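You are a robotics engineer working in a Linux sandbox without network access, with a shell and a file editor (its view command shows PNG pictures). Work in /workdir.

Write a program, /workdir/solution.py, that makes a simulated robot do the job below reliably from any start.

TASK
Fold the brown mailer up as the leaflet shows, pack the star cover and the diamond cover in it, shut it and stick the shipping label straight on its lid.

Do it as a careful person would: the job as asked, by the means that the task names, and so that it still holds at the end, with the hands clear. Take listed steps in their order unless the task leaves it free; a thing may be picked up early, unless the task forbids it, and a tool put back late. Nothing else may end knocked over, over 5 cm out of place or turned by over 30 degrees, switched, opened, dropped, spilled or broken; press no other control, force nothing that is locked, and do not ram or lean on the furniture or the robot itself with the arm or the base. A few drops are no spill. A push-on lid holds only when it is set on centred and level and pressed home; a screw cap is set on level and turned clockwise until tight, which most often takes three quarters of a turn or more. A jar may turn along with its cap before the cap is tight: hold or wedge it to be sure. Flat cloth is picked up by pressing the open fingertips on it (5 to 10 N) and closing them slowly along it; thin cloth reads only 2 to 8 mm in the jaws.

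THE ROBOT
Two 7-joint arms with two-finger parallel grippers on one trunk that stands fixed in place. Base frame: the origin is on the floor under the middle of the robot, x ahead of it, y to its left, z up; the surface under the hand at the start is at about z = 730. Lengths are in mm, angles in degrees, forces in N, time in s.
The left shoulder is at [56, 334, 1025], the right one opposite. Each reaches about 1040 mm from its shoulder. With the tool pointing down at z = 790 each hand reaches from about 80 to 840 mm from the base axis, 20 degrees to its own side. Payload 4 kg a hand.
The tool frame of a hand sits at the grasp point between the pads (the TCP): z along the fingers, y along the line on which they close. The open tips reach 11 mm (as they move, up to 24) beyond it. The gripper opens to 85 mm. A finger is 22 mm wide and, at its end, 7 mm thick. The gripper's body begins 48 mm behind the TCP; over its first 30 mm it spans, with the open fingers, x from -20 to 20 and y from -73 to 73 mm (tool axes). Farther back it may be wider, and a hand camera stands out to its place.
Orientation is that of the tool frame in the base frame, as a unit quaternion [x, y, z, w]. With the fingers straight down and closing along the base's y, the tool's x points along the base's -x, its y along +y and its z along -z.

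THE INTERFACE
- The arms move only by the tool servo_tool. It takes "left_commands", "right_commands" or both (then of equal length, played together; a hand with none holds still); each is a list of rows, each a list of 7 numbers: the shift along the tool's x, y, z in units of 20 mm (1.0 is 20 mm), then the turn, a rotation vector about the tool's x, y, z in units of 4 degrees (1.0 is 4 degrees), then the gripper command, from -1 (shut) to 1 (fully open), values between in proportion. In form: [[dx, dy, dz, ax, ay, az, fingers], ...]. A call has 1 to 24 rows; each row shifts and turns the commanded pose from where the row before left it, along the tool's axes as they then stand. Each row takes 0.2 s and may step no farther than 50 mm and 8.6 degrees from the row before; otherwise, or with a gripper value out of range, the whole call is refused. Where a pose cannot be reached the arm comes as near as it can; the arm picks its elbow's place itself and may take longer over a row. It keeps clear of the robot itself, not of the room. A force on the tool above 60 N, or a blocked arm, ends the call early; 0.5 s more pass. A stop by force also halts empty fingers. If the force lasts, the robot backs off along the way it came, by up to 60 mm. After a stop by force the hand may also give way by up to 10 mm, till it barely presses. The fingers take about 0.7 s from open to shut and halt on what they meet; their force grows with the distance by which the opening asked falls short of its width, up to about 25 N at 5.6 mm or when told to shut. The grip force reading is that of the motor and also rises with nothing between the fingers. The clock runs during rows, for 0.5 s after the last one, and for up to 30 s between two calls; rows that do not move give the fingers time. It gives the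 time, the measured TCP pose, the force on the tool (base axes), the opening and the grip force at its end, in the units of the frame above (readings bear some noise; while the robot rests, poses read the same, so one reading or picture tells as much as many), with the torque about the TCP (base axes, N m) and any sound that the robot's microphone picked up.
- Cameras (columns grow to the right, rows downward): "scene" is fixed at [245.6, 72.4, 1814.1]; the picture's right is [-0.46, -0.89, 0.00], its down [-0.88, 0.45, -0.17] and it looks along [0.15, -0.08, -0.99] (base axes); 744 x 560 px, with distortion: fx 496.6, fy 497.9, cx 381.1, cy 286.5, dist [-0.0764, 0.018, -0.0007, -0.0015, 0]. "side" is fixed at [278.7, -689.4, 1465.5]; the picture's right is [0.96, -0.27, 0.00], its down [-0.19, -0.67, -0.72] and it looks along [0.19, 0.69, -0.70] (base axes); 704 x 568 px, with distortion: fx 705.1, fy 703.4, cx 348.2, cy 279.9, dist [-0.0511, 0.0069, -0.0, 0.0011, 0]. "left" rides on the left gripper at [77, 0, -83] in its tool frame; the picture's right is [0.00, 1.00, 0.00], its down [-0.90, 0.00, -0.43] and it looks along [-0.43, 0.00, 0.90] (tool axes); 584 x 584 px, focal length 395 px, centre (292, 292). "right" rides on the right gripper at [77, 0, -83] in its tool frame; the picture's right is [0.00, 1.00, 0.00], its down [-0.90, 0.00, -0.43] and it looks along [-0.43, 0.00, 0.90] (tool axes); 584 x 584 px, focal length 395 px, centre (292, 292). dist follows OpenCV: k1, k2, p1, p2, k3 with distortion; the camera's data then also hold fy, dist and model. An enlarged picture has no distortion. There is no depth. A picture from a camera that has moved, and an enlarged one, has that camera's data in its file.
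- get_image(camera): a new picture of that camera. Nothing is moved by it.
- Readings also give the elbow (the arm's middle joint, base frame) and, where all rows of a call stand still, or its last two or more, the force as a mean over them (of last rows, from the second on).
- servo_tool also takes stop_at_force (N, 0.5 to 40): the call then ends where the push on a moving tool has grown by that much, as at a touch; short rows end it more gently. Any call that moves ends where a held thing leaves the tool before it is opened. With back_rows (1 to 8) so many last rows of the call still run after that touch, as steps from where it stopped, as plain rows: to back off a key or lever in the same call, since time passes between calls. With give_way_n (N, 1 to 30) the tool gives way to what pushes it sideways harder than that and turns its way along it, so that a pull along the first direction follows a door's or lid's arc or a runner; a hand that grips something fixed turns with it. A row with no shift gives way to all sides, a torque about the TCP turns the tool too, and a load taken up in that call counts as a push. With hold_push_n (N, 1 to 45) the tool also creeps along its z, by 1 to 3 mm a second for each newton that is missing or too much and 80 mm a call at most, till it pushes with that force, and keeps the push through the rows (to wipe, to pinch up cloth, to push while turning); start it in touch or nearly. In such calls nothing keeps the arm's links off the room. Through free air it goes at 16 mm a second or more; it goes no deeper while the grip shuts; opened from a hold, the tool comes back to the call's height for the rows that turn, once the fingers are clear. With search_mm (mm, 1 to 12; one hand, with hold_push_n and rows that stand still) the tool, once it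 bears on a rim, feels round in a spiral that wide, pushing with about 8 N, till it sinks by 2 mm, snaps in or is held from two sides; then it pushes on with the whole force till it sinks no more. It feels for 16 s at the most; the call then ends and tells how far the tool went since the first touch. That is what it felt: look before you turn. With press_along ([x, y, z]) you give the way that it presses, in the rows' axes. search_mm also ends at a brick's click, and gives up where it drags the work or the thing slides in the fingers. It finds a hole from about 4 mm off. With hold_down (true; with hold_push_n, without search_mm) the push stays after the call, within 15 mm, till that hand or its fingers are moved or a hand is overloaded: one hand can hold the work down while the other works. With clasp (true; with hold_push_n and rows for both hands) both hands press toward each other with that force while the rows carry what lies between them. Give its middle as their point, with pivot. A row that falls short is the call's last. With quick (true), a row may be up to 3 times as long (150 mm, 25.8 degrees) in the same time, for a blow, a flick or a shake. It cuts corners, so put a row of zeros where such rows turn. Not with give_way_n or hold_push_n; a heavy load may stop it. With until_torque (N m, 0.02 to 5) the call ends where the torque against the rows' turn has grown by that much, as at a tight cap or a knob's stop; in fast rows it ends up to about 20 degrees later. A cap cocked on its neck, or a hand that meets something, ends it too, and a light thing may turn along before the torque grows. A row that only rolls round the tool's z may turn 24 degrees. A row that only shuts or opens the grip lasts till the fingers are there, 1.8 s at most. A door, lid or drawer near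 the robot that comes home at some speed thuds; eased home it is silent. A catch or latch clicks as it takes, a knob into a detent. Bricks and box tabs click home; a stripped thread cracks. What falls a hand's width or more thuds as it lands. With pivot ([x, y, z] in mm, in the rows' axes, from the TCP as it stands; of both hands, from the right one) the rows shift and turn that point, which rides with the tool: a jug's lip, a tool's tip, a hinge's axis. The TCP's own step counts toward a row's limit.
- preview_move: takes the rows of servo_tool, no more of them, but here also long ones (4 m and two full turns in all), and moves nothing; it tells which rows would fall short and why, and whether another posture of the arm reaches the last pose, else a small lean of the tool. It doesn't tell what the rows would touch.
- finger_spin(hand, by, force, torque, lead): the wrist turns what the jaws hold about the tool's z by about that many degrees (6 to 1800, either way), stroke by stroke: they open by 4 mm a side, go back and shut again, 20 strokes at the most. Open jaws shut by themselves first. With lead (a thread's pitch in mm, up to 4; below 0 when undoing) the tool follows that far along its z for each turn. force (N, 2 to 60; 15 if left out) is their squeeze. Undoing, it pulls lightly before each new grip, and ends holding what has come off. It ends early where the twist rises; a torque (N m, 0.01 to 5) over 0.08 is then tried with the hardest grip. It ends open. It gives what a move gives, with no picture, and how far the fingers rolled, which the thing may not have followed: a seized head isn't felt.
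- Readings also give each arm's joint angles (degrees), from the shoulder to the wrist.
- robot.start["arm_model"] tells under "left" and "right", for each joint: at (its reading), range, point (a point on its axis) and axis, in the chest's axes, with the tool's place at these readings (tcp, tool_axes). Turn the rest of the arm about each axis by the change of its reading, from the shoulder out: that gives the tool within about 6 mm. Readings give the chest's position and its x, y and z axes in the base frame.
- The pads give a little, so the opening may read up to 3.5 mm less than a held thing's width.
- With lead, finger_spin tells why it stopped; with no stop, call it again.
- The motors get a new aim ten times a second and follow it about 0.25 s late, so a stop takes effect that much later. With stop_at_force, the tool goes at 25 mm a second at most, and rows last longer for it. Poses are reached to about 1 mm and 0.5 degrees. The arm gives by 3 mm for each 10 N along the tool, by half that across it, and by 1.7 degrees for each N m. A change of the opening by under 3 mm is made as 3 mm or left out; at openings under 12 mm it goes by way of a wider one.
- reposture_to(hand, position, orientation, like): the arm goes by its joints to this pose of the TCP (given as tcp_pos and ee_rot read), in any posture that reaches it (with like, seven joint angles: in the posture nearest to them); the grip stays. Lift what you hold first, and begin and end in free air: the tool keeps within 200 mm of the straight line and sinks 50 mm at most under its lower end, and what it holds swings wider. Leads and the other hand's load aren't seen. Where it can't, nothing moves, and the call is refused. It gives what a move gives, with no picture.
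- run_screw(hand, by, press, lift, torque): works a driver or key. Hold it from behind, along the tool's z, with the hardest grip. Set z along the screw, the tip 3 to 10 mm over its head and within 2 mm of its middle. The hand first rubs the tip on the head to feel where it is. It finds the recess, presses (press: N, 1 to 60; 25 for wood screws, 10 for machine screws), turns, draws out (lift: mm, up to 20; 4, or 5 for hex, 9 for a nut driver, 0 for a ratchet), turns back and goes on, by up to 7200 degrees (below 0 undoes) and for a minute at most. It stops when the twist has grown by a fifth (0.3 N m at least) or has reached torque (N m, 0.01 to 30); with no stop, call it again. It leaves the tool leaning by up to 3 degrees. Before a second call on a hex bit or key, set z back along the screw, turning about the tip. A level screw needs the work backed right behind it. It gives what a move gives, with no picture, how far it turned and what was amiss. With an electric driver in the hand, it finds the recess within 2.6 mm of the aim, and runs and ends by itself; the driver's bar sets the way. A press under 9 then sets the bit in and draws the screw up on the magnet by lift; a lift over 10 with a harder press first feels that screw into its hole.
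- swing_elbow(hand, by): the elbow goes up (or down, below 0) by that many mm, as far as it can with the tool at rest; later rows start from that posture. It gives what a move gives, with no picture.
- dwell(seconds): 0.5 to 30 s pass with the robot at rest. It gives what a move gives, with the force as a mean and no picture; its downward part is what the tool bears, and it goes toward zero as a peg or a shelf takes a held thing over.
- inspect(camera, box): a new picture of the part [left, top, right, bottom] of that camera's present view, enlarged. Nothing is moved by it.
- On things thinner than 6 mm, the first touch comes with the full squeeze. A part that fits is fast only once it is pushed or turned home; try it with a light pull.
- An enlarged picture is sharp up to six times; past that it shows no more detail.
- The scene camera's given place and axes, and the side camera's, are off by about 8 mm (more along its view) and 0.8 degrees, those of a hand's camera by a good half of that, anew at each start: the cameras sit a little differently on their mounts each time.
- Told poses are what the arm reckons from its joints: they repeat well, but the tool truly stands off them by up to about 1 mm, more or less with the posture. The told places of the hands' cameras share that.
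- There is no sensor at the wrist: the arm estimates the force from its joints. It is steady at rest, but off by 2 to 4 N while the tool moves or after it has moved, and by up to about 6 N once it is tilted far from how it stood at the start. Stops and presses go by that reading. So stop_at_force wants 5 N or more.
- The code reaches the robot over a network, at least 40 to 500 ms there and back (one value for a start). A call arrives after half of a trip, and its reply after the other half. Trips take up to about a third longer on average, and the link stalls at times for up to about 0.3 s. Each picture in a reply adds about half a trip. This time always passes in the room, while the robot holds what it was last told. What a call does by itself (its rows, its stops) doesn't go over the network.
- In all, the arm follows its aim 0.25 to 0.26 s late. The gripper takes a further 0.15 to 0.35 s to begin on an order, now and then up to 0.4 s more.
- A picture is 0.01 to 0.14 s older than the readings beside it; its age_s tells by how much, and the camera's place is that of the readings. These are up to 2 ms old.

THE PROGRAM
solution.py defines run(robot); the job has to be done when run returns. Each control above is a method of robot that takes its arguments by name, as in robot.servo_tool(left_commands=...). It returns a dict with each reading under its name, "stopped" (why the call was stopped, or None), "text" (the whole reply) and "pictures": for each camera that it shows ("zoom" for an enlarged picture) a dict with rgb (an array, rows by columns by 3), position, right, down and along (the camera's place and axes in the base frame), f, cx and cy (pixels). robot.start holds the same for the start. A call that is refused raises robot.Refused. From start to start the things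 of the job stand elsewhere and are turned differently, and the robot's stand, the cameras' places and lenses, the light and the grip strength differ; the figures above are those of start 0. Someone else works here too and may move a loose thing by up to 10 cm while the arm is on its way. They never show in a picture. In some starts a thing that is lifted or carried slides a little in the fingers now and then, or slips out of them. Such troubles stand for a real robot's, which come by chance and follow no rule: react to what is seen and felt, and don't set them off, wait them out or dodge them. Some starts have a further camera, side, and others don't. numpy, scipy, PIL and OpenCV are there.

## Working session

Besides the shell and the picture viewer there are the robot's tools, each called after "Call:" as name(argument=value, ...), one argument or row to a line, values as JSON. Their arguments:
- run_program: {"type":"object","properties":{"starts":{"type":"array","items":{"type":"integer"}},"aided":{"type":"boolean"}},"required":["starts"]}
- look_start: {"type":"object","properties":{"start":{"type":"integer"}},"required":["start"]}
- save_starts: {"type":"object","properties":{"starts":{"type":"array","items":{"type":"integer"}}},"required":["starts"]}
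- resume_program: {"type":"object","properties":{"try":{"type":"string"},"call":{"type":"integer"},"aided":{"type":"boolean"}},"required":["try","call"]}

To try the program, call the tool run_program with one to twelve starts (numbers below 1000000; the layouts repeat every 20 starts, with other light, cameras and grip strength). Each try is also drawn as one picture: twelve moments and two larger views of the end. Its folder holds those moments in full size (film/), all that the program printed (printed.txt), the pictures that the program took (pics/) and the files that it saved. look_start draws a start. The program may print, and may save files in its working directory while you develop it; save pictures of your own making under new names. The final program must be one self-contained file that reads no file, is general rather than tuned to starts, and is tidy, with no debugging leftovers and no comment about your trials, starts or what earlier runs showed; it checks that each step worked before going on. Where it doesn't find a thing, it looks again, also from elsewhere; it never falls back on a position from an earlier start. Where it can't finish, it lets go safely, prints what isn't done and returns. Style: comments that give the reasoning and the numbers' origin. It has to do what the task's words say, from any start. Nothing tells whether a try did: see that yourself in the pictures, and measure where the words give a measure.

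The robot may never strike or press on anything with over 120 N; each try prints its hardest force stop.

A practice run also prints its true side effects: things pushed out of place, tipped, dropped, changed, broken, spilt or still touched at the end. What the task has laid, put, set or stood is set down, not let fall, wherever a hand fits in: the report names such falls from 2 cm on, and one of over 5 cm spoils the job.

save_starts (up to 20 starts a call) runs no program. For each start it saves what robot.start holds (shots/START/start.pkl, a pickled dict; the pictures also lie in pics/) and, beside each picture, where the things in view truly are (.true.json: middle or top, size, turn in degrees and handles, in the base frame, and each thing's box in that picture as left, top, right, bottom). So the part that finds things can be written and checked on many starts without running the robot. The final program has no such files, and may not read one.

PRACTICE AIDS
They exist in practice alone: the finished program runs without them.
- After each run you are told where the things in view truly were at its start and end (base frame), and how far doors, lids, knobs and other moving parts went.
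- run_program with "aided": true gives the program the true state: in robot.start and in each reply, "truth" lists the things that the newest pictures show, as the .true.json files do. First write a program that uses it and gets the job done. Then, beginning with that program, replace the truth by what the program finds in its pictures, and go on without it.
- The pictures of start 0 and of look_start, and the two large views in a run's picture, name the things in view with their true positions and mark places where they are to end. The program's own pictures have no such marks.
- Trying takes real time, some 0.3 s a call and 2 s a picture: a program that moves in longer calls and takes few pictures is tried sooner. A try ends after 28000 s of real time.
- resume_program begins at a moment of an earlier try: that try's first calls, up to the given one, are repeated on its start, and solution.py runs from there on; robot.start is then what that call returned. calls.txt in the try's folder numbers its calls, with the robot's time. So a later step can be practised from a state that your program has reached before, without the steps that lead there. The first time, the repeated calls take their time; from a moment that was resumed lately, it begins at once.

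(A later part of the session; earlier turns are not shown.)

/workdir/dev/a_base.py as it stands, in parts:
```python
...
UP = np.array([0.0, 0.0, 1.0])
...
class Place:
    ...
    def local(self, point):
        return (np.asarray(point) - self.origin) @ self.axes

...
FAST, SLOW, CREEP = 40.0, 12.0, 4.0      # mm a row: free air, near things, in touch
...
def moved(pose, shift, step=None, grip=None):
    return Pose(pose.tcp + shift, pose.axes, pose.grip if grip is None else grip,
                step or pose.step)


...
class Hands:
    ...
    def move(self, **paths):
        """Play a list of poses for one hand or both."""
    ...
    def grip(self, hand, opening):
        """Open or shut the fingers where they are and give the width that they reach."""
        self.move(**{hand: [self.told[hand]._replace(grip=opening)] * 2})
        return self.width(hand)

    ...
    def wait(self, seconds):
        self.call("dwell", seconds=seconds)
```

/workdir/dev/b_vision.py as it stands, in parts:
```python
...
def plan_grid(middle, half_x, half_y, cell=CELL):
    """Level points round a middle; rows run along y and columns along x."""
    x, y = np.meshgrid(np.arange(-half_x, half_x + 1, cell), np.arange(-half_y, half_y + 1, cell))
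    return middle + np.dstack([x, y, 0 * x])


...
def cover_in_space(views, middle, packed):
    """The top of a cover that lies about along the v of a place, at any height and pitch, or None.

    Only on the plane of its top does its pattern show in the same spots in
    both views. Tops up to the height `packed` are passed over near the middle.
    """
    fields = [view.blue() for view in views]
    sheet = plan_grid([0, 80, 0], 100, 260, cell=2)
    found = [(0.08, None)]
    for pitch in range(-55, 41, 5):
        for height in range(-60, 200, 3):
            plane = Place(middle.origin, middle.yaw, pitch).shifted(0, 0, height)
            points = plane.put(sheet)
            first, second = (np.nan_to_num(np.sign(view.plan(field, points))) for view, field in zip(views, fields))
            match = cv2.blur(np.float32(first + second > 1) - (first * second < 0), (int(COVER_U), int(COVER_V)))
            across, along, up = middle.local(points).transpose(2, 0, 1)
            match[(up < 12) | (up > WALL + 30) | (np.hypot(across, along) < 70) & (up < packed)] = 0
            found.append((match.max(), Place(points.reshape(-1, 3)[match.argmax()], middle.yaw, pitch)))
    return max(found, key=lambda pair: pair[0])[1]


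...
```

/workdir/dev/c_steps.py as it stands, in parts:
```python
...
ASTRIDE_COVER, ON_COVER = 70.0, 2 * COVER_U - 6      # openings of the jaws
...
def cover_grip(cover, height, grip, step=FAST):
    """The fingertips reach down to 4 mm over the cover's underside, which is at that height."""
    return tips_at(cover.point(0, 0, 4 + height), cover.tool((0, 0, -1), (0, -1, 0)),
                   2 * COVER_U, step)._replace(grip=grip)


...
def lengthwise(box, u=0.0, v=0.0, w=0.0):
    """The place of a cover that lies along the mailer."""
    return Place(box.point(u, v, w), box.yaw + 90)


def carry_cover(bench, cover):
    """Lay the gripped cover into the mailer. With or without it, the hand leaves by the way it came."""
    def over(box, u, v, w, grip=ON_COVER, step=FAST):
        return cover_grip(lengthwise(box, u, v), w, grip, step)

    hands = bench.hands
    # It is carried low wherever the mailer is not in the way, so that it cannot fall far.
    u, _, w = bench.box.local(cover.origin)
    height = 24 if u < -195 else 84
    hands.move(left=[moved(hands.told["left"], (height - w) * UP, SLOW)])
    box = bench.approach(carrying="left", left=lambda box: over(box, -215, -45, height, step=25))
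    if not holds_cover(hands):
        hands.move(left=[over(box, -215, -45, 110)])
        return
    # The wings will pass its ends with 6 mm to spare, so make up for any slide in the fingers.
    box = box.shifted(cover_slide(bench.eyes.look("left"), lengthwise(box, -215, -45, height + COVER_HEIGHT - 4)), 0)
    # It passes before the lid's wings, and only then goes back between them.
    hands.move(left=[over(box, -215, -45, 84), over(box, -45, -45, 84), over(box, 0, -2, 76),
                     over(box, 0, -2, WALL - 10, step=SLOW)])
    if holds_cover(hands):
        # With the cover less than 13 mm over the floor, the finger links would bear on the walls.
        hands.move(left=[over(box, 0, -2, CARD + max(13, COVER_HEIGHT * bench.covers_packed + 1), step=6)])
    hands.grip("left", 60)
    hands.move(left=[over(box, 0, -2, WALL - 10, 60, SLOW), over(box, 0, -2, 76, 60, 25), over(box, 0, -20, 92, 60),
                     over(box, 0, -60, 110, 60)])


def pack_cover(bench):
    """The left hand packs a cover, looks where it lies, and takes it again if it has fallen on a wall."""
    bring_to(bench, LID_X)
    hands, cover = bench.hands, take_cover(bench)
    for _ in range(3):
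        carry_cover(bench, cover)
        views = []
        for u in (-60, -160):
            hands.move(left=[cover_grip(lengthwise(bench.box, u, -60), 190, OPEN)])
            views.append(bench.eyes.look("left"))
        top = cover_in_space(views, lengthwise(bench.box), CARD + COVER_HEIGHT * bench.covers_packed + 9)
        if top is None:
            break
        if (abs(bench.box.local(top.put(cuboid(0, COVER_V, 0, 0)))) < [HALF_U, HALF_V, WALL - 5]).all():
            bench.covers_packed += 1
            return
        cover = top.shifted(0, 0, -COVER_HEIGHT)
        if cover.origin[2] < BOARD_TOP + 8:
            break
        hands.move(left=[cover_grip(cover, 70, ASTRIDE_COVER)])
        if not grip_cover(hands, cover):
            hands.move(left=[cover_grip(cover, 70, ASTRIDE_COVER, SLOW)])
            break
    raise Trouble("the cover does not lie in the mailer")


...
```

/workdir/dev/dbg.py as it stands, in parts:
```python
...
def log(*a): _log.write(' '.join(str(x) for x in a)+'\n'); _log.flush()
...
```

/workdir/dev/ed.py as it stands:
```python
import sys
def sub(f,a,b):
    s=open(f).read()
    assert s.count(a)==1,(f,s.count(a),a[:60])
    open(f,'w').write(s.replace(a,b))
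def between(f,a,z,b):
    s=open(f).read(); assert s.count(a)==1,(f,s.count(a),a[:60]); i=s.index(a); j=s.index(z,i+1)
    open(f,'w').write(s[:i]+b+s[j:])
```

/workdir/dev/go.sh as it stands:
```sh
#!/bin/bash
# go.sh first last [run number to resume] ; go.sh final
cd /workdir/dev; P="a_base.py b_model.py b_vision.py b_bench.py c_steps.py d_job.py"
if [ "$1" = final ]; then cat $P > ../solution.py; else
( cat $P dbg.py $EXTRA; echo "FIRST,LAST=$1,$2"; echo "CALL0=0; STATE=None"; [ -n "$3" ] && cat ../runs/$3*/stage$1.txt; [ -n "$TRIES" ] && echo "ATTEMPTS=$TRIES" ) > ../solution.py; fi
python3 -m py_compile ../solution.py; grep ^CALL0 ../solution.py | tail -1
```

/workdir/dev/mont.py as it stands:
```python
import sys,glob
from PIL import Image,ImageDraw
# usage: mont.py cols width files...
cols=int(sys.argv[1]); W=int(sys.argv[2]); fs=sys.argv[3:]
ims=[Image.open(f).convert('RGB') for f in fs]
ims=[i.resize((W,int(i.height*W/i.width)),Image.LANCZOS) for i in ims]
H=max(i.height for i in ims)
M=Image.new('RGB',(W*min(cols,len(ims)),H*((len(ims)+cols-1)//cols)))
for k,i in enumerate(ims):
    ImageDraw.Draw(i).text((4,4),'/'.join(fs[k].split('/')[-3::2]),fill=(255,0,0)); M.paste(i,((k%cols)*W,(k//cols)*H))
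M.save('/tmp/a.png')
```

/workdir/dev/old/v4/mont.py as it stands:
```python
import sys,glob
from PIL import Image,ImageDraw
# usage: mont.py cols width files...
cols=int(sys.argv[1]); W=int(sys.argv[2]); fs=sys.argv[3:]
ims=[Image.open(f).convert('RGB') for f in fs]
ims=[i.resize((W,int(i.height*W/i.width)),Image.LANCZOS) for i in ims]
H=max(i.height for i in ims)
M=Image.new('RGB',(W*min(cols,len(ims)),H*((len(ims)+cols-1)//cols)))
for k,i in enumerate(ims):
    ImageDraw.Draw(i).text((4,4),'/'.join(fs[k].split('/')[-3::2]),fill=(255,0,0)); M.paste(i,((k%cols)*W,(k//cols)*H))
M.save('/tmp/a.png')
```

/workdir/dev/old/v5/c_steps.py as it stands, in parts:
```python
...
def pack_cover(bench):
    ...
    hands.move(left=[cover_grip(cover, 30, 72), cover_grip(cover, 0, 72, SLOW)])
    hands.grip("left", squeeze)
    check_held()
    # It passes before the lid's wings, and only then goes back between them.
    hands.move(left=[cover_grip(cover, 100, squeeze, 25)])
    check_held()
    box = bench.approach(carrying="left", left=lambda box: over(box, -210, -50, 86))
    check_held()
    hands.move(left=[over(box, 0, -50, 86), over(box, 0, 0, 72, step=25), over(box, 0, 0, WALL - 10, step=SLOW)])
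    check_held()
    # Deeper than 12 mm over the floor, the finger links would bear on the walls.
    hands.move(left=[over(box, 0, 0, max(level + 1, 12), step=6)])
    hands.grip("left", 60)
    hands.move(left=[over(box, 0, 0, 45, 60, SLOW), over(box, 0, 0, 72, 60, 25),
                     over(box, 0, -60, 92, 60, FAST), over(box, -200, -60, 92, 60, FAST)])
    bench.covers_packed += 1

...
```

```bash
cd /workdir && ls runs | tail -5 && ls runs/056_start10 | head -30 && cat runs/056_start10/printed.txt | head -30 && grep -E "SEE|===|PRINT|!|stopped|---" runs/056_start10/log.txt | cut -c1-200 | head -70
```

```text
052_start9
053_start0
054_start0
055_start0
056_start10
calls.txt
film
film.png
log.txt
looks.pkl
pics
printed.txt
solution.py
stage10.txt
stage11.txt
Trying to pack the first cover: the cover is not in the fingers
Trying to shut the lid: stopped in row 5 (right hand): the held thing left the tool; the commanded pose is now the measured one
Trying to shut the lid: the flap or a wing meets a wall
Trying to shut the lid: the flap or a wing meets a wall
Trying to shut the lid: stopped in row 5 (right hand): the held thing left the tool; the commanded pose is now the measured one
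Trying to shut the lid: the flap or a wing meets a wall
Trying to shut the lid: the flap or a wing meets a wall
Not done: shut the lid, peel off the label, stick on the label
=== pack the first cover 
   SEE 206 covers star [-1.5 -0.9] 0.0 diam [-0.5 -1.9] 0.0
   SEE 208 covers star [-1.5  0.1] 0.0
   SEE 210 covers star [-0.5  0.1] 0.0
   SEE 219 ag 1.00 err [ 0.4 -0.2] -0.3
   SEE ends [-77.1  90. ]
  stopped: row 6 (left hand): the held thing left the tool; the commanded p
PRINT Trying to pack the first cover: the cover is not in the fingers
=== pack the first cover again
   SEE 229 ag 0.00 err [-84.8 -23.4] -34.0 lw=96/76
   SEE 234 ag 0.92 err [0.2 0.1] 0.5 lw=95/76
   SEE 238 ag 0.90 err [0.5 0.1] 0.4 lw=95/76
   SEE 246 ag 0.91 err [ 0.1 -1.1] 0.4 lw=94/76
   SEE 248 covers star [-0.5  0.1] 1.0 diam [ 0.5 -0.9] 0.0
   SEE 250 covers star [-0.5  0.1] 1.0 diam [ 0.5 -3.9] 0.0
   SEE 252 covers star [-1.5  0.1] 1.0
   SEE 261 ag 0.94 err [ 0.1 -1.1] 0.4 lw=93/76
   SEE ends [-78.1  74. ]
   SEE ends [-74.1  76.1]
   SEE 272 ag 0.97 err [-0.1 -1. ] 0.3 lw=91/76
--- step 10 ends at call 272, real 1069s q -59,90,-94,103,41,57,60 -45,49,-30,100,-35,64,134
=== pack the second cover 
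   SEE 274 covers diam [-0.5 -0.9] 0.0
   SEE 276 covers diam [0.5 0.1] 0.0
   SEE 278 covers diam [0.5 0.1] 0.0
   SEE 287 ag 0.94 err [-0.  -1.1] 0.3 lw=91/76
   SEE ends [-77.9  78.2]
   SEE ends [-74.2  76.3]
   SEE 298 ag 0.97 err [ 0.1 -0.2] 0.3 lw=89/76
--- step 11 ends at call 298, real 1118s q -57,99,-106,102,54,67,50 -45,50,-30,99,-35,64,134
=== shut the lid 
   SEE 302 ag 0.96 err [ 0.  -0.1] 0.3 lw=87/76
  stopped: row 9 (right hand): the held thing left the tool; the commanded 
  stopped: row 6 (right hand): the held thing left the tool; the commanded 
  stopped: row 5 (right hand): the held thing left the tool; the commanded 
  stopped: row 5 (right hand): the held thing left the tool; the commanded 
  stopped: row 5 (right hand): the held thing left the tool; the commanded 
  stopped: row 5 (right hand): the held thing left the tool; the commanded 
  stopped: row 6 (right hand): the held thing left the tool; the commanded 
  stopped: row 5 (right hand): the held thing left the tool; the commanded 
  stopped: row 5 (right hand): the held thing left the tool; the commanded 
  stopped: row 5 (right hand): the held thing left the tool; the commanded 
  stopped: row 5 (right hand): the held thing left the tool; the commanded 
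PRINT Trying to shut the lid: stopped in row 5 (right hand): the held thing left the tool; the commanded pose is now the measured one
=== shut the lid again
   SEE 324 ag 0.00 err [59.4 18.4] -7.8 l=55 tf=35/61 lw=87/77
   SEE 329 ag 0.99 err [ 0.4 -0.2] 0.8 l=2 tf=62 lw=88/77 liw=90/84
   SEE 333 ag 0.99 err [ 0.5 -0.1] 0.8 lw=88/77
   SEE 341 ag 0.96 err [ 0.3 -0.9] -0.1 lw=86/77 liw=90/84
   SEE 345 ag 0.97 err [ 0.2 -0.8] -0.1 lw=85/77 liw=90/84
  stopped: row 9 (right hand): the held thing left the tool; the commanded 
  stopped: row 6 (right hand): the held thing left the tool; the commanded 
  stopped: row 5 (right hand): the held thing left the tool; the commanded 
  stopped: row 5 (right hand): the held thing left the tool; the commanded 
  stopped: row 5 (right hand): the held thing left the tool; the commanded 
  stopped: row 5 (right hand): the held thing left the tool; the commanded 
  stopped: row 5 (right hand): the held thing left the tool; the commanded 
  stopped: row 5 (right hand): the held thing left the tool; the commanded 
  stopped: row 5 (right hand): the held thing left the tool; the commanded 
  stopped: row 5 (right hand): the held thing left the tool; the commanded 
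PRINT Trying to shut the lid: the flap or a wing meets a wall
=== shut the lid again
   SEE 368 ag 0.00 err [27.  -0.3] -0.1 l=82 tf=47 lw=85/76
   SEE 373 ag 0.98 err [ 0.5 -0.3] -0.2 l=-2 tf=58 lw=83/76
   SEE 377 ag 0.97 err [ 0.8 -0.2] -0.1 lw=84/76
   SEE 385 ag 0.99 err [-0.2 -0.7] 0.1 liw=90/84
   SEE 389 ag 1.00 err [-0.4 -0.6] 0.0 tf=56/62 liw=90/84
PRINT Trying to shut the lid: the flap or a wing meets a wall
=== shut the lid again
   SEE 402 ag 0.46 err [26.1 -0.5] 0.1 l=83 tf=46
```

```bash
cd /workdir/dev && python3 - <<'E'
from ed import *
s=open('c_steps.py').read()
s=s.replace("over(box, 0, -2, ","over(box, 0, 0, ")
open('c_steps.py','w').write(s)
sub('b_vision.py',"sheet = plan_grid([0, 80, 0], 100, 260, cell=2)","sheet = plan_grid([0, 60, 0], 100, 230, cell=2)")
E
grep -n "over(box, 0" c_steps.py; TRIES=6 ./go.sh 9 14 052_start10
```

```text
573:    hands.move(left=[over(box, -215, -45, 84), over(box, -45, -45, 84), over(box, 0, 0, 76),
574:                     over(box, 0, 0, WALL - 10, step=SLOW)])
577:        hands.move(left=[over(box, 0, 0, CARD + max(13, COVER_HEIGHT * bench.covers_packed + 1), step=6)])
579:    hands.move(left=[over(box, 0, 0, WALL - 10, 60, SLOW), over(box, 0, 0, 76, 60, 25), over(box, 0, -20, 92, 60),
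580:                     over(box, 0, -60, 110, 60)])
CALL0=203
```

Call:
resume_program(
  try="052_start10",
  call=203,
  aided=true,
)

```text
start 10: the program ran to its end; ended at 698 s after 213 calls; force stops 0; side effects: none; picture: runs/057_start10/film.png
truly, at the start (base frame, mm): brown mailer middle [444.0, -40.0, 740.0], turned -90.0 degrees; star cover middle [476.0, 249.0, 748.0], turned -90.0 degrees; brown mailer inside top [448.0, -41.0, 742.0], turned -90.0 degrees; diamond cover middle [477.0, 339.0, 748.0], turned -90.0 degrees; shipping label middle [465.0, -376.0, 814.0], turned -90.0 degrees; brown mailer right back ear middle [531.0, -167.0, 740.0], turned to 0.0 degrees (shut 90.0, open 0.0); brown mailer right outer wall middle [443.0, -175.0, 740.0], turned to -0.0 degrees (shut 90.0, open 0.0); brown mailer right wall top middle [443.0, -210.0, 740.0], turned to 0.0 degrees (shut 90.0, open 0.0); brown mailer right lid wing middle [620.0, -157.0, 740.0], turned to 0.0 degrees (shut 90.0, open 0.0); brown mailer back wall middle [533.0, -41.0, 740.0], turned to -0.0 degrees (shut 90.0, open 0.0); brown mailer right inner wall middle [442.0, -245.0, 740.0], turned to 0.0 degrees (shut 90.0, open 0.0); white work board middle [529.0, -41.0, 734.0], turned -90.0 degrees; brown mailer lid middle [620.0, -42.0, 740.0], turned to -0.0 degrees (shut 90.0, open 0.0); brown mailer left inner wall middle [446.0, 164.0, 740.0], turned to 0.0 degrees (shut 90.0, open 0.0); brown mailer right front ear middle [355.0, -165.0, 740.0], turned to -0.0 degrees (shut 90.0, open 0.0); label feeder middle [502.0, -376.0, 776.0], turned -90.0 degrees
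truly, at the end (base frame, mm): brown mailer middle [492.0, -25.0, 740.0], turned -91.0 degrees; star cover middle [490.0, -26.0, 751.0], turned -1.0 degrees; brown mailer inside top [496.0, -25.0, 742.0], turned -91.0 degrees; diamond cover middle [493.0, -26.0, 770.0], turned -1.0 degrees; shipping label middle [466.0, -376.0, 814.0], turned -90.0 degrees; label feeder middle [503.0, -376.0, 776.0], turned -90.0 degrees; brown mailer right lid wing middle [540.0, -117.0, 864.0], turned to 93.4 degrees (shut 90.0, open 0.0); brown mailer right wall top middle [491.0, -126.0, 803.0], turned to 92.8 degrees (shut 90.0, open 0.0); brown mailer right outer wall middle [491.0, -129.0, 772.0], turned to 89.6 degrees (shut 90.0, open 0.0); brown mailer right inner wall middle [491.0, -122.0, 772.0], turned to 86.6 degrees (shut 90.0, open 0.0); brown mailer tuck flap middle [560.0, -26.0, 933.0], turned to 54.8 degrees (shut 90.0, open 0.0); brown mailer lid middle [564.0, -26.0, 858.0], turned to -14.7 degrees (shut 90.0, open 0.0); brown mailer left lid wing middle [543.0, 64.0, 864.0], turned to 94.7 degrees (shut 90.0, open 0.0); brown mailer back wall middle [550.0, -26.0, 772.0], turned to 90.0 degrees (shut 90.0, open 0.0); brown mailer front wall middle [435.0, -25.0, 772.0], turned to 90.7 degrees (shut 90.0, open 0.0); white work board middle [529.0, -41.0, 734.0], turned -90.0 degrees
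truly, parts that move: brown mailer right back ear turns from 90 (shut) to 0 (open) degrees: 0 at the start, 0 to 89.5 on the way, 89.5 at the end; brown mailer right outer wall turns from 90 (shut) to 0 (open) degrees: -0 at the start, -0 to 89.6 on the way, 89.6 at the end; brown mailer right wall top turns from 90 (shut) to 0 (open) degrees: 0 at the start, 0 to 92.8 on the way, 92.8 at the end; brown mailer right lid wing turns from 90 (shut) to 0 (open) degrees: 0 at the start, 0 to 93.4 on the way, 93.4 at the end; brown mailer back wall turns from 90 (shut) to 0 (open) degrees: -0 at the start, -0 to 90.4 on the way, 90 at the end; brown mailer right inner wall turns from 90 (shut) to 0 (open) degrees: 0 at the start, 0 to 86.6 on the way, 86.6 at the end; brown mailer lid turns from 90 (shut) to 0 (open) degrees: -0 at the start, -15 to -0 on the way, -14.7 at the end; brown mailer left inner wall turns from 90 (shut) to 0 (open) degrees: 0 at the start, 0 to 85.5 on the way, 85.5 at the end
Trying to pack the first cover: the cover does not lie in the mailer
Trying to pack the first cover: the cover does not lie in the mailer
Trying to pack the first cover: no cover is to be had on the board
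Trying to pack the first cover: no cover is to be had on the board
Trying to pack the first cover: no cover is to be had on the board
Trying to pack the first cover: no cover is to be had on the board
Not done: pack the first cover, pack the second cover, shut the lid, peel off the label, stick on the label
```

```bash
cd /workdir && cut -c1-200 runs/057_start10/log.txt | head -75
```

```text
=== pack the first cover 
[205 403s] take_cover:4 l:d0,0,0 F1,0,-1 w0.0 bw=90 fw=91 lw=95 l=-15 rfe=90 riw=87 rw=93 row=90 rwt=93 tf=55 M=(486,-26,740)-90 S=(477,249,748)-90 D=(477,339,748)-90 L=(466,-376,814)-90 Fe=(503,-376,
   SEE 206 covers star [-1.5 -0.9] 0.0 diam [ 0.5 -1.9] 0.0
[207 405s] take_cover:8 l:d0,0,0 F1,0,-2 w69.9 lbe=90 lfe=90 liw=86 low=90 lwt=94 
   SEE 208 covers star [-1.5 -0.9] 0.0
[209 406s] take_cover:8 l:d0,0,0 F1,-1,-1 w69.9  
   SEE 210 covers star [-0.5  0.1] 0.0
[211 407s] grip_cover:2 l:d0,0,0 F0,-1,0 w69.9  
[212 408s] grip_cover:4 l:d0,0,-1 F1,0,0 w69.9  
[213 411s] grip_cover:6 l:d0,0,0 F1,0,0 w54.1  
[214 412s] carry_cover:9 l:d0,0,1 F1,0,-1 w54.1 S=(477,249,773)-90 
[215 415s] approach:4 l:d-1,1,0 F2,0,0 w54.1 S=(441,190,773)-1 
   SEE 218 ag 1.00 err [ 0.4 -0.2] -0.3
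   SEE slide 0.0
[220 419s] carry_cover:17 l:d-2,0,0 F1,0,-1 w54.1 S=(484,-26,802)-1t1 B=(529,-41,734)-90 
[221 421s] carry_cover:21 l:d-2,0,0 F1,0,-1 w54.1 S=(484,-25,764)-1t1 
[222 422s] carry_cover:22 l:d-2,0,0 F1,0,0 w60.3 M=(490,-25,740)-91 S=(487,-26,751)-1 
[223 424s] carry_cover:23 l:d-1,1,0 F2,-1,-1 w60.3  
[224 426s] pack_cover:8 l:d-1,1,0 F1,-1,0 w85.3  
[226 427s] pack_cover:8 l:d-1,1,0 F2,-1,0 w85.3  
   SEE 227 in space (array([488.7,  27.1, 743.6]), 40) [487.0, -26.0, 751.0] [477.0, 339.0, 748.0] 4.2s
PRINT Trying to pack the first cover: the cover does not lie in the mailer
[228 434s] let_go:3 l:d-1,1,0 F1,-1,0 w85.3 r:d0,0,0 F0,1,0 w58.0  
[229 436s] let_go:8 l:d-1,1,1 F1,0,-1 w85.3  
[230 439s] let_go:8 r:d0,1,1 F0,0,-2 w58.0  
=== pack the first cover again
[231 442s] stand_back:4 l:d-1,0,-1 F0,1,0 w85.3 r:d-1,1,1 F0,0,1 w58.0  
   SEE 234 ag 1.00 err [-0.4 -0.8] 0.3
[235 446s] take_cover:4 l:d1,1,1 F2,-2,-1 w0.0 rbe=90 
   SEE 236 covers diam [-0.5 -2.9] 0.0
[237 448s] take_cover:8 l:d1,1,0 F0,-1,-2 w69.9  
   SEE 238 covers diam [0.5 0.1] 0.0
[239 449s] take_cover:8 l:d1,1,1 F1,-1,-1 w69.9  
   SEE 240 covers diam [0.5 0.1] 0.0
[241 450s] grip_cover:2 l:d1,1,1 F1,-2,0 w69.9  
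[242 452s] grip_cover:4 l:d1,1,1 F2,0,-1 w69.9  
[243 454s] grip_cover:6 l:d1,1,2 F2,-1,2 w54.3 D=(478,340,749)-91 
[244 455s] carry_cover:9 l:d1,1,1 F1,1,-2 w54.1 D=(478,340,772)-91 
[245 458s] approach:4 l:d0,1,0 F1,-1,-1 w54.1 D=(448,190,772)-2 
   SEE 248 ag 1.00 err [-0.3 -0.8] 0.2
   SEE slide 0.0
[250 462s] carry_cover:17 l:d0,1,0 F0,-2,-2 w54.1 D=(490,-26,801)-1 
[251 464s] carry_cover:21 l:d1,1,7 F-2,2,13 w54.1 D=(490,-26,770)-1 
[252 466s] carry_cover:22 l:d1,1,7 F0,-1,1 w60.3 M=(492,-25,740)-91 S=(490,-26,751)-1 D=(493,-26,770)-1 
[253 468s] carry_cover:23 l:d0,1,0 F2,0,-1 w60.3  
[254 469s] pack_cover:8 l:d0,1,1 F2,-2,-1 w85.3  
[256 471s] pack_cover:8 l:d0,2,0 F1,0,-1 w85.3  
   SEE 257 in space None [490.0, -26.0, 751.0] [493.0, -26.0, 770.0] 4.4s
PRINT Trying to pack the first cover: the cover does not lie in the mailer
[258 478s] let_go:3 l:d0,1,0 F1,-1,0 w85.3 r:d0,0,0 F1,0,0 w85.3  
[259 480s] let_go:8 l:d1,0,0 F2,0,-1 w85.3  
[260 483s] let_go:8 r:d-1,0,0 F2,0,0 w85.3  
=== pack the first cover again
[261 486s] stand_back:4 l:d0,1,0 F-1,1,-1 w85.3 r:d0,0,0 F0,0,0 w85.3  
   SEE 264 ag 1.00 err [ 0.4 -0.9] 0.4
[265 490s] take_cover:4 l:d0,-1,1 F1,-1,0 w0.0  
   SEE 266 covers
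[267 492s] take_cover:17 l:d0,-1,1 F1,-1,0 w69.9  
[268 493s] take_cover:18 l:d0,-1,1 F1,-1,-1 w69.9  
[269 495s] take_cover:4 l:d0,-1,1 F0,0,-1 w0.0  
   SEE 270 covers
[271 497s] take_cover:17 l:d0,-1,1 F0,0,-2 w70.7  
[272 498s] take_cover:18 l:d1,-1,1 F1,0,-1 w70.5  
[273 500s] take_cover:4 l:d0,-1,0 F1,0,0 w0.0  
   SEE 274 covers
[275 502s] take_cover:17 l:d0,-1,0 F1,0,0 w69.9  
[276 503s] take_cover:18 l:d0,-1,0 F1,-1,-1 w69.9  
[277 504s] take_cover:4 l:d0,0,-1 F2,0,0 w0.0  
   SEE 278 covers
[279 506s] take_cover:17 l:d0,0,-1 F2,0,-1 w69.9  
[280 508s] take_cover:18 l:d-1,-1,-1 F1,0,-2 w69.9  
[281 510s] take_cover:4 l:d0,0,0 F1,-1,0 w0.0  
   SEE 282 covers
[283 512s] take_cover:17 l:d0,-1,0 F0,0,0 w70.7  
[284 513s] take_cover:18 l:d0,-1,1 F1,0,-1 w70.5  
```

```bash
cd /workdir && ls runs/057_start10/pics | head -60 | tr '\n' ' '; cat dev/lib0.py | head -5; cat dev/v2.py
```

```text
241_right.json 241_right.png 242_scene.json 242_scene.png 244_left.json 244_left.png 246_left.json 246_left.png 248_left.json 248_left.png 254_zoom.json 254_zoom.png 255_left.json 255_left.png 256_right.json 256_right.png 257_left.json 257_left.png 264_left.json 264_left.png 266_left.json 266_left.png 271_zoom.json 271_zoom.png 272_left.json 272_left.png 273_right.json 273_right.png 276_left.json 276_left.png 278_left.json 278_left.png 280_left.json 280_left.png 286_zoom.json 286_zoom.png 287_left.json 287_left.png 288_right.json 288_right.png 289_left.json 289_left.png 295_left.json 295_left.png 298_left.json 298_left.png 303_zoom.json 303_zoom.png 304_left.json 304_left.png 305_right.json 305_right.png 307_left.json 307_left.png 311_left.json 311_left.png 316_left.json 316_left.png 320_left.json 320_left.png import numpy as np, cv2, pickle, time
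from scipy.spatial.transform import Rotation as Rot, Slerp
np.set_printoptions(precision=1,suppress=True,linewidth=200)
_log=open('log.txt','w')
def print(*a): _log.write(' '.join(str(x) for x in a)+'\n'); _log.flush()
import pickle,time; from mock import layout
exec(''.join(open(f).read() for f in('a_base.py','b_model.py','b_vision.py')))
class R:
    def __init__(s,st): s.start=st
    def get_image(s,camera): return dict(s.start,text='')
CELL=1.5; rows=[]
for cam in('left','scene'):
  a=[];b=[]
  for s in (1,3,6,9,14,22,27):
    st=pickle.load(open(f'../shots/{s}/start.pkl','rb')); th,O,yaw=layout(s); B=Place(O,yaw)
    E=Eyes(Hands(R(st))); E.ground=plan_grid(B.point(0,85,0),220,440); v=E.look(cam); g=plan_grid(B.point(-335,30,19),110,100)
    a.append(np.nan_to_num(v.plan(st['pictures'][cam]['rgb'].astype(np.float32),g))[...,::-1])
    f=v.plan(v.blue(),g); c=v.plan(v.card(),g); b.append(np.dstack([(f>0)*255,np.isnan(f)*120,(c>0)*255]))
  rows+=[np.hstack(a),np.hstack(b)]
cv2.imwrite('/tmp/a.png',np.vstack(rows).astype(np.uint8))
```

```bash
cd /workdir && P=runs/057_start10/pics; python3 dev/mont.py 3 400 $P/264_left.png $P/266_left.png $P/257_left.png $P/295_left.png $P/298_left.png $P/246_left.png
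```

```text
(no output)
```

View /tmp/a.png

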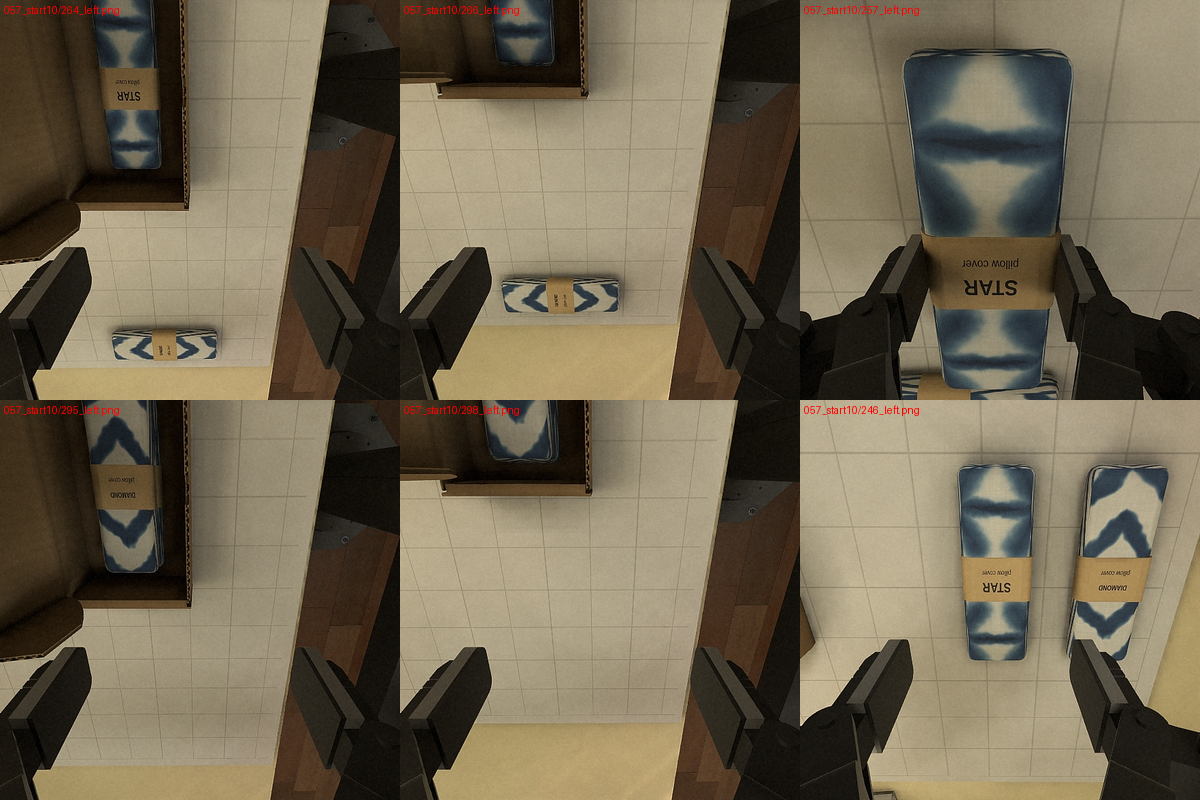

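```bash
cd /workdir/dev && python3 - <<'E'
from ed import *
sub('c_steps.py',"for u in (-60, -160):","for u in (30, -50):")
E
cat > x2.py <<'E'
DROPS=[-150,-100,None,-60,-125,None]
_cc=carry_cover
def carry_cover(b,cover):
    u=DROPS.pop(0) if DROPS else None
    if u is None: return _cc(b,cover)
    h=b.hands; over=lambda u,v,w,g=ON_COVER: cover_grip(lengthwise(b.box,u,v),w,g)
    h.move(left=[moved(h.told['left'],(84-b.box.local(cover.origin)[2])*UP,SLOW),over(-215,-45,84),over(u,-45,84)])
    h.grip('left',66); h.wait(1); log('DROP',u)
    h.move(left=[over(u,-45,120)])
E
EXTRA=x2.py TRIES=4 ./go.sh 9 11 052_start10
```

```text
CALL0=203
```

Call:
resume_program(
  try="052_start10",
  call=203,
  aided=true,
)

```text
start 10: the program ran to its end; ended at 672 s after 170 calls; force stops 0; side effects: star cover was let fall 3 cm into its place; diamond cover was let fall 4 cm into its place; picture: runs/058_start10/film.png
truly, at the start (base frame, mm): brown mailer middle [444.0, -40.0, 740.0], turned -90.0 degrees; star cover middle [476.0, 249.0, 748.0], turned -90.0 degrees; brown mailer inside top [448.0, -41.0, 742.0], turned -90.0 degrees; diamond cover middle [477.0, 339.0, 748.0], turned -90.0 degrees; shipping label middle [465.0, -376.0, 814.0], turned -90.0 degrees; brown mailer right back ear middle [531.0, -167.0, 740.0], turned to 0.0 degrees (shut 90.0, open 0.0); brown mailer right outer wall middle [443.0, -175.0, 740.0], turned to -0.0 degrees (shut 90.0, open 0.0); brown mailer right wall top middle [443.0, -210.0, 740.0], turned to 0.0 degrees (shut 90.0, open 0.0); brown mailer right lid wing middle [620.0, -157.0, 740.0], turned to 0.0 degrees (shut 90.0, open 0.0); brown mailer back wall middle [533.0, -41.0, 740.0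], turned to -0.0 degrees (shut 90.0, open 0.0); brown mailer right inner wall middle [442.0, -245.0, 740.0], turned to 0.0 degrees (shut 90.0, open 0.0); white work board middle [529.0, -41.0, 734.0], turned -90.0 degrees; brown mailer lid middle [620.0, -42.0, 740.0], turned to -0.0 degrees (shut 90.0, open 0.0); brown mailer left inner wall middle [446.0, 164.0, 740.0], turned to 0.0 degrees (shut 90.0, open 0.0); brown mailer right front ear middle [355.0, -165.0, 740.0], turned to -0.0 degrees (shut 90.0, open 0.0); label feeder middle [502.0, -376.0, 776.0], turned -90.0 degrees
truly, at the end (base frame, mm): brown mailer middle [486.0, -30.0, 740.0], turned -90.0 degrees; star cover middle [483.0, -30.0, 751.0], turned 0.0 degrees; brown mailer inside top [490.0, -30.0, 742.0], turned -90.0 degrees; diamond cover middle [441.0, 101.0, 796.0], turned 0.0 degrees; shipping label middle [466.0, -376.0, 814.0], turned -90.0 degrees; label feeder middle [503.0, -376.0, 776.0], turned -90.0 degrees; brown mailer right lid wing middle [536.0, -120.0, 864.0], turned to 93.3 degrees (shut 90.0, open 0.0); brown mailer right wall top middle [487.0, -130.0, 803.0], turned to 92.7 degrees (shut 90.0, open 0.0); brown mailer right outer wall middle [487.0, -133.0, 772.0], turned to 89.6 degrees (shut 90.0, open 0.0); brown mailer right front ear middle [455.0, -130.0, 771.0], turned to 89.5 degrees (shut 90.0, open 0.0); brown mailer right inner wall middle [487.0, -126.0, 772.0], turned to 86.6 degrees (shut 90.0, open 0.0); brown mailer tuck flap middle [555.0, -29.0, 933.0], turned to 54.8 degrees (shut 90.0, open 0.0); brown mailer lid middle [559.0, -29.0, 858.0], turned to -14.4 degrees (shut 90.0, open 0.0); brown mailer left lid wing middle [536.0, 61.0, 864.0], turned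 to 94.7 degrees (shut 90.0, open 0.0); brown mailer front wall middle [429.0, -30.0, 772.0], turned to 90.2 degrees (shut 90.0, open 0.0); brown mailer back wall middle [544.0, -29.0, 772.0], turned to 89.7 degrees (shut 90.0, open 0.0)
truly, parts that move: brown mailer right back ear turns from 90 (shut) to 0 (open) degrees: 0 at the start, 0 to 0 on the way, 0 at the end; brown mailer right outer wall turns from 90 (shut) to 0 (open) degrees: -0 at the start, -0 to 89.6 on the way, 89.6 at the end; brown mailer right wall top turns from 90 (shut) to 0 (open) degrees: 0 at the start, 0 to 92.8 on the way, 92.7 at the end; brown mailer right lid wing turns from 90 (shut) to 0 (open) degrees: 0 at the start, 0 to 93.4 on the way, 93.3 at the end; brown mailer back wall turns from 90 (shut) to 0 (open) degrees: -0 at the start, -0 to 90.4 on the way, 89.7 at the end; brown mailer right inner wall turns from 90 (shut) to 0 (open) degrees: 0 at the start, 0 to 86.6 on the way, 86.6 at the end; brown mailer lid turns from 90 (shut) to 0 (open) degrees: -0 at the start, -15 to -0 on the way, -14.4 at the end; brown mailer left inner wall turns from 90 (shut) to 0 (open) degrees: 0 at the start, 0 to 85.7 on the way, 85.7 at the end
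Trying to pack the first cover: the cover does not lie in the mailer
Trying to pack the first cover: the cover does not lie in the mailer
Trying to pack the first cover: no cover is to be had on the board
Trying to pack the first cover: no cover is to be had on the board
Not done: pack the first cover, pack the second cover
```

```bash
cd /workdir; cut -c1-170 runs/058_start10/log.txt | sed -n 8,70p | grep -v "let_go\|take_cover\|pack_cover"; ls runs/058_start10/pics | grep "left.png" | head -24 | tr '\n' ' '
```

```text
[211 407s] grip_cover:2 l:d0,0,0 F0,-1,0 w69.9  
[212 408s] grip_cover:4 l:d-1,0,0 F1,-1,0 w69.9  
[213 411s] grip_cover:6 l:d0,0,0 F0,0,0 w54.1  
[214 416s] carry_cover:4 l:d-1,0,0 F0,0,0 w54.1 S=(441,125,833)-1 
[215 417s] carry_cover:5 l:d-1,0,0 F0,0,1 w66.3 S=(441,126,787)-1t30 
DROP -150
[217 420s] carry_cover:6 l:d-1,0,1 F1,0,-1 w48.4  
   SEE 221 in space (array([441. , 120. , 764.6]), -50) [441.0, 126.0, 787.0] [477.0, 339.0, 748.0] 5.1s
[223 432s] grip_cover:2 l:d-1,0,0 F0,2,-1 w70.5  
[224 433s] grip_cover:4 l:d0,0,0 F1,1,0 w70.5  
[225 436s] grip_cover:6 l:d-1,0,0 F0,2,-2 w53.6 S=(441,126,788)-1t30 
[226 440s] carry_cover:4 l:d-2,0,0 F2,-1,-2 w53.6 S=(440,62,849)0t21 
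[227 441s] carry_cover:5 l:d-1,0,0 F1,-1,-1 w65.5 S=(442,108,794)-1t36 
DROP -100
[229 444s] carry_cover:6 l:d-1,1,0 F1,0,0 w47.6  
   SEE 233 in space (array([442.8,  85.8, 796. ]), -50) [442.0, 108.0, 794.0] [477.0, 339.0, 748.0] 5.1s
[235 457s] grip_cover:2 l:d-1,0,0 F2,2,-2 w70.5  
[236 459s] grip_cover:4 l:d-1,0,0 F0,2,-1 w70.5  
[237 462s] grip_cover:6 l:d-1,1,2 F-1,0,0 w54.1 M=(485,-29,740)-90 S=(442,108,793)0t35 
[238 463s] carry_cover:9 l:d-1,1,1 F0,0,-2 w54.1 S=(442,108,824)0t35 
[239 465s] approach:4 l:d0,1,1 F1,-1,-2 w54.1 S=(442,208,845)0t15 
   SEE 242 ag 1.00 err [ 0.2 -1. ] 0.2
   SEE slide 21.97610850036918
[244 469s] carry_cover:17 l:d-2,0,0 F2,-1,0 w54.1 S=(483,-34,814)0t15 B=(529,-41,734)-90 
[245 471s] carry_cover:21 l:d-2,0,0 F2,0,0 w54.1 S=(483,-34,777)0t15 
[246 472s] carry_cover:22 l:d-2,0,0 F1,0,0 w60.3 M=(486,-30,740)-90 S=(483,-29,751)0 
[247 474s] carry_cover:23 l:d-2,1,1 F2,0,-2 w60.3  
   SEE 251 in space (array([384. , 311.6, 758.9]), -30) [483.0, -29.0, 751.0] [477.0, 339.0, 748.0] 5.1s
[253 488s] grip_cover:2 l:d0,1,0 F0,1,0 w70.5  
[254 489s] grip_cover:4 l:d1,1,0 F1,0,0 w70.5  
[255 491s] grip_cover:6 l:d5,3,8 F3,3,16 w49.9 S=(483,-30,751)0 D=(473,336,748)-91 
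PRINT Trying to pack the first cover: the cover does not lie in the mailer
=== pack the first cover again
[260 503s] stand_back:4 l:d0,0,0 F-1,1,-2 w85.3 r:d0,1,1 F0,-2,0 w58.0  
   SEE 263 ag 1.00 err [ 0.5 -0.2] 0.3
   SEE 265 covers diam [-0.5 -1.9] 2.0
   SEE 267 covers diam [ 0.5 -0.9] 2.0
   SEE 269 covers diam [ 0.5 -0.9] 2.0
[270 512s] grip_cover:2 l:d0,-1,0 F0,-1,0 w69.9  
[271 514s] grip_cover:4 l:d1,0,0 F1,-1,0 w69.9  
[272 516s] grip_cover:6 l:d1,0,1 F1,0,1 w54.3 D=(469,337,749)-92 
[273 523s] carry_cover:4 l:d0,0,0 F1,0,-2 w54.3 D=(442,29,832)-1 
[274 525s] carry_cover:5 l:d0,0,0 F1,-1,-1 w66.3 D=(442,30,814)0t1 
DROP -60
[276 528s] carry_cover:6 l:d0,0,0 F0,-1,-2 w48.4  
244_left.png 246_left.png 248_left.png 258_left.png 260_left.png 271_left.png 273_left.png 281_left.png 283_left.png 290_left.png 292_left.png 304_left.png 307_left.png 309_left.png 311_left.png 321_left.png 323_left.png 334_left.png 336_left.png 342_left.png 345_left.png 349_left.png 354_left.png 358_left.png 
```

```bash
cd /workdir && grep -E "in space|DROP" runs/058_start10/log.txt; P=runs/058_start10/pics; python3 dev/mont.py 5 300 $P/{258,271,290,321,334,260,273,292,323,336}_left.png; cat $P/258_left.json | head -c 600
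```

```text
DROP -150
   SEE 221 in space (array([441. , 120. , 764.6]), -50) [441.0, 126.0, 787.0] [477.0, 339.0, 748.0] 5.1s
DROP -100
   SEE 233 in space (array([442.8,  85.8, 796. ]), -50) [442.0, 108.0, 794.0] [477.0, 339.0, 748.0] 5.1s
   SEE 251 in space (array([384. , 311.6, 758.9]), -30) [483.0, -29.0, 751.0] [477.0, 339.0, 748.0] 5.1s
DROP -60
   SEE 280 in space (array([438.2,  25.6, 813.2]), 0) [483.0, -30.0, 751.0] [442.0, 30.0, 814.0] 5.4s
DROP -125
   SEE 292 in space (array([478.6, -62.2, 750.2]), 0) [483.0, -30.0, 751.0] [441.0, 101.0, 796.0] 5.1s
{"position": [422.5, -133.1, 1036.1], "right": [-0.9999, 0.0114, 0.0034], "down": [0.0118, 0.9031, 0.4294], "along": [0.0018, 0.4294, -0.9031], "f": 395.1, "cx": 292.0, "cy": 292.0, "age_s": 0.038}
```

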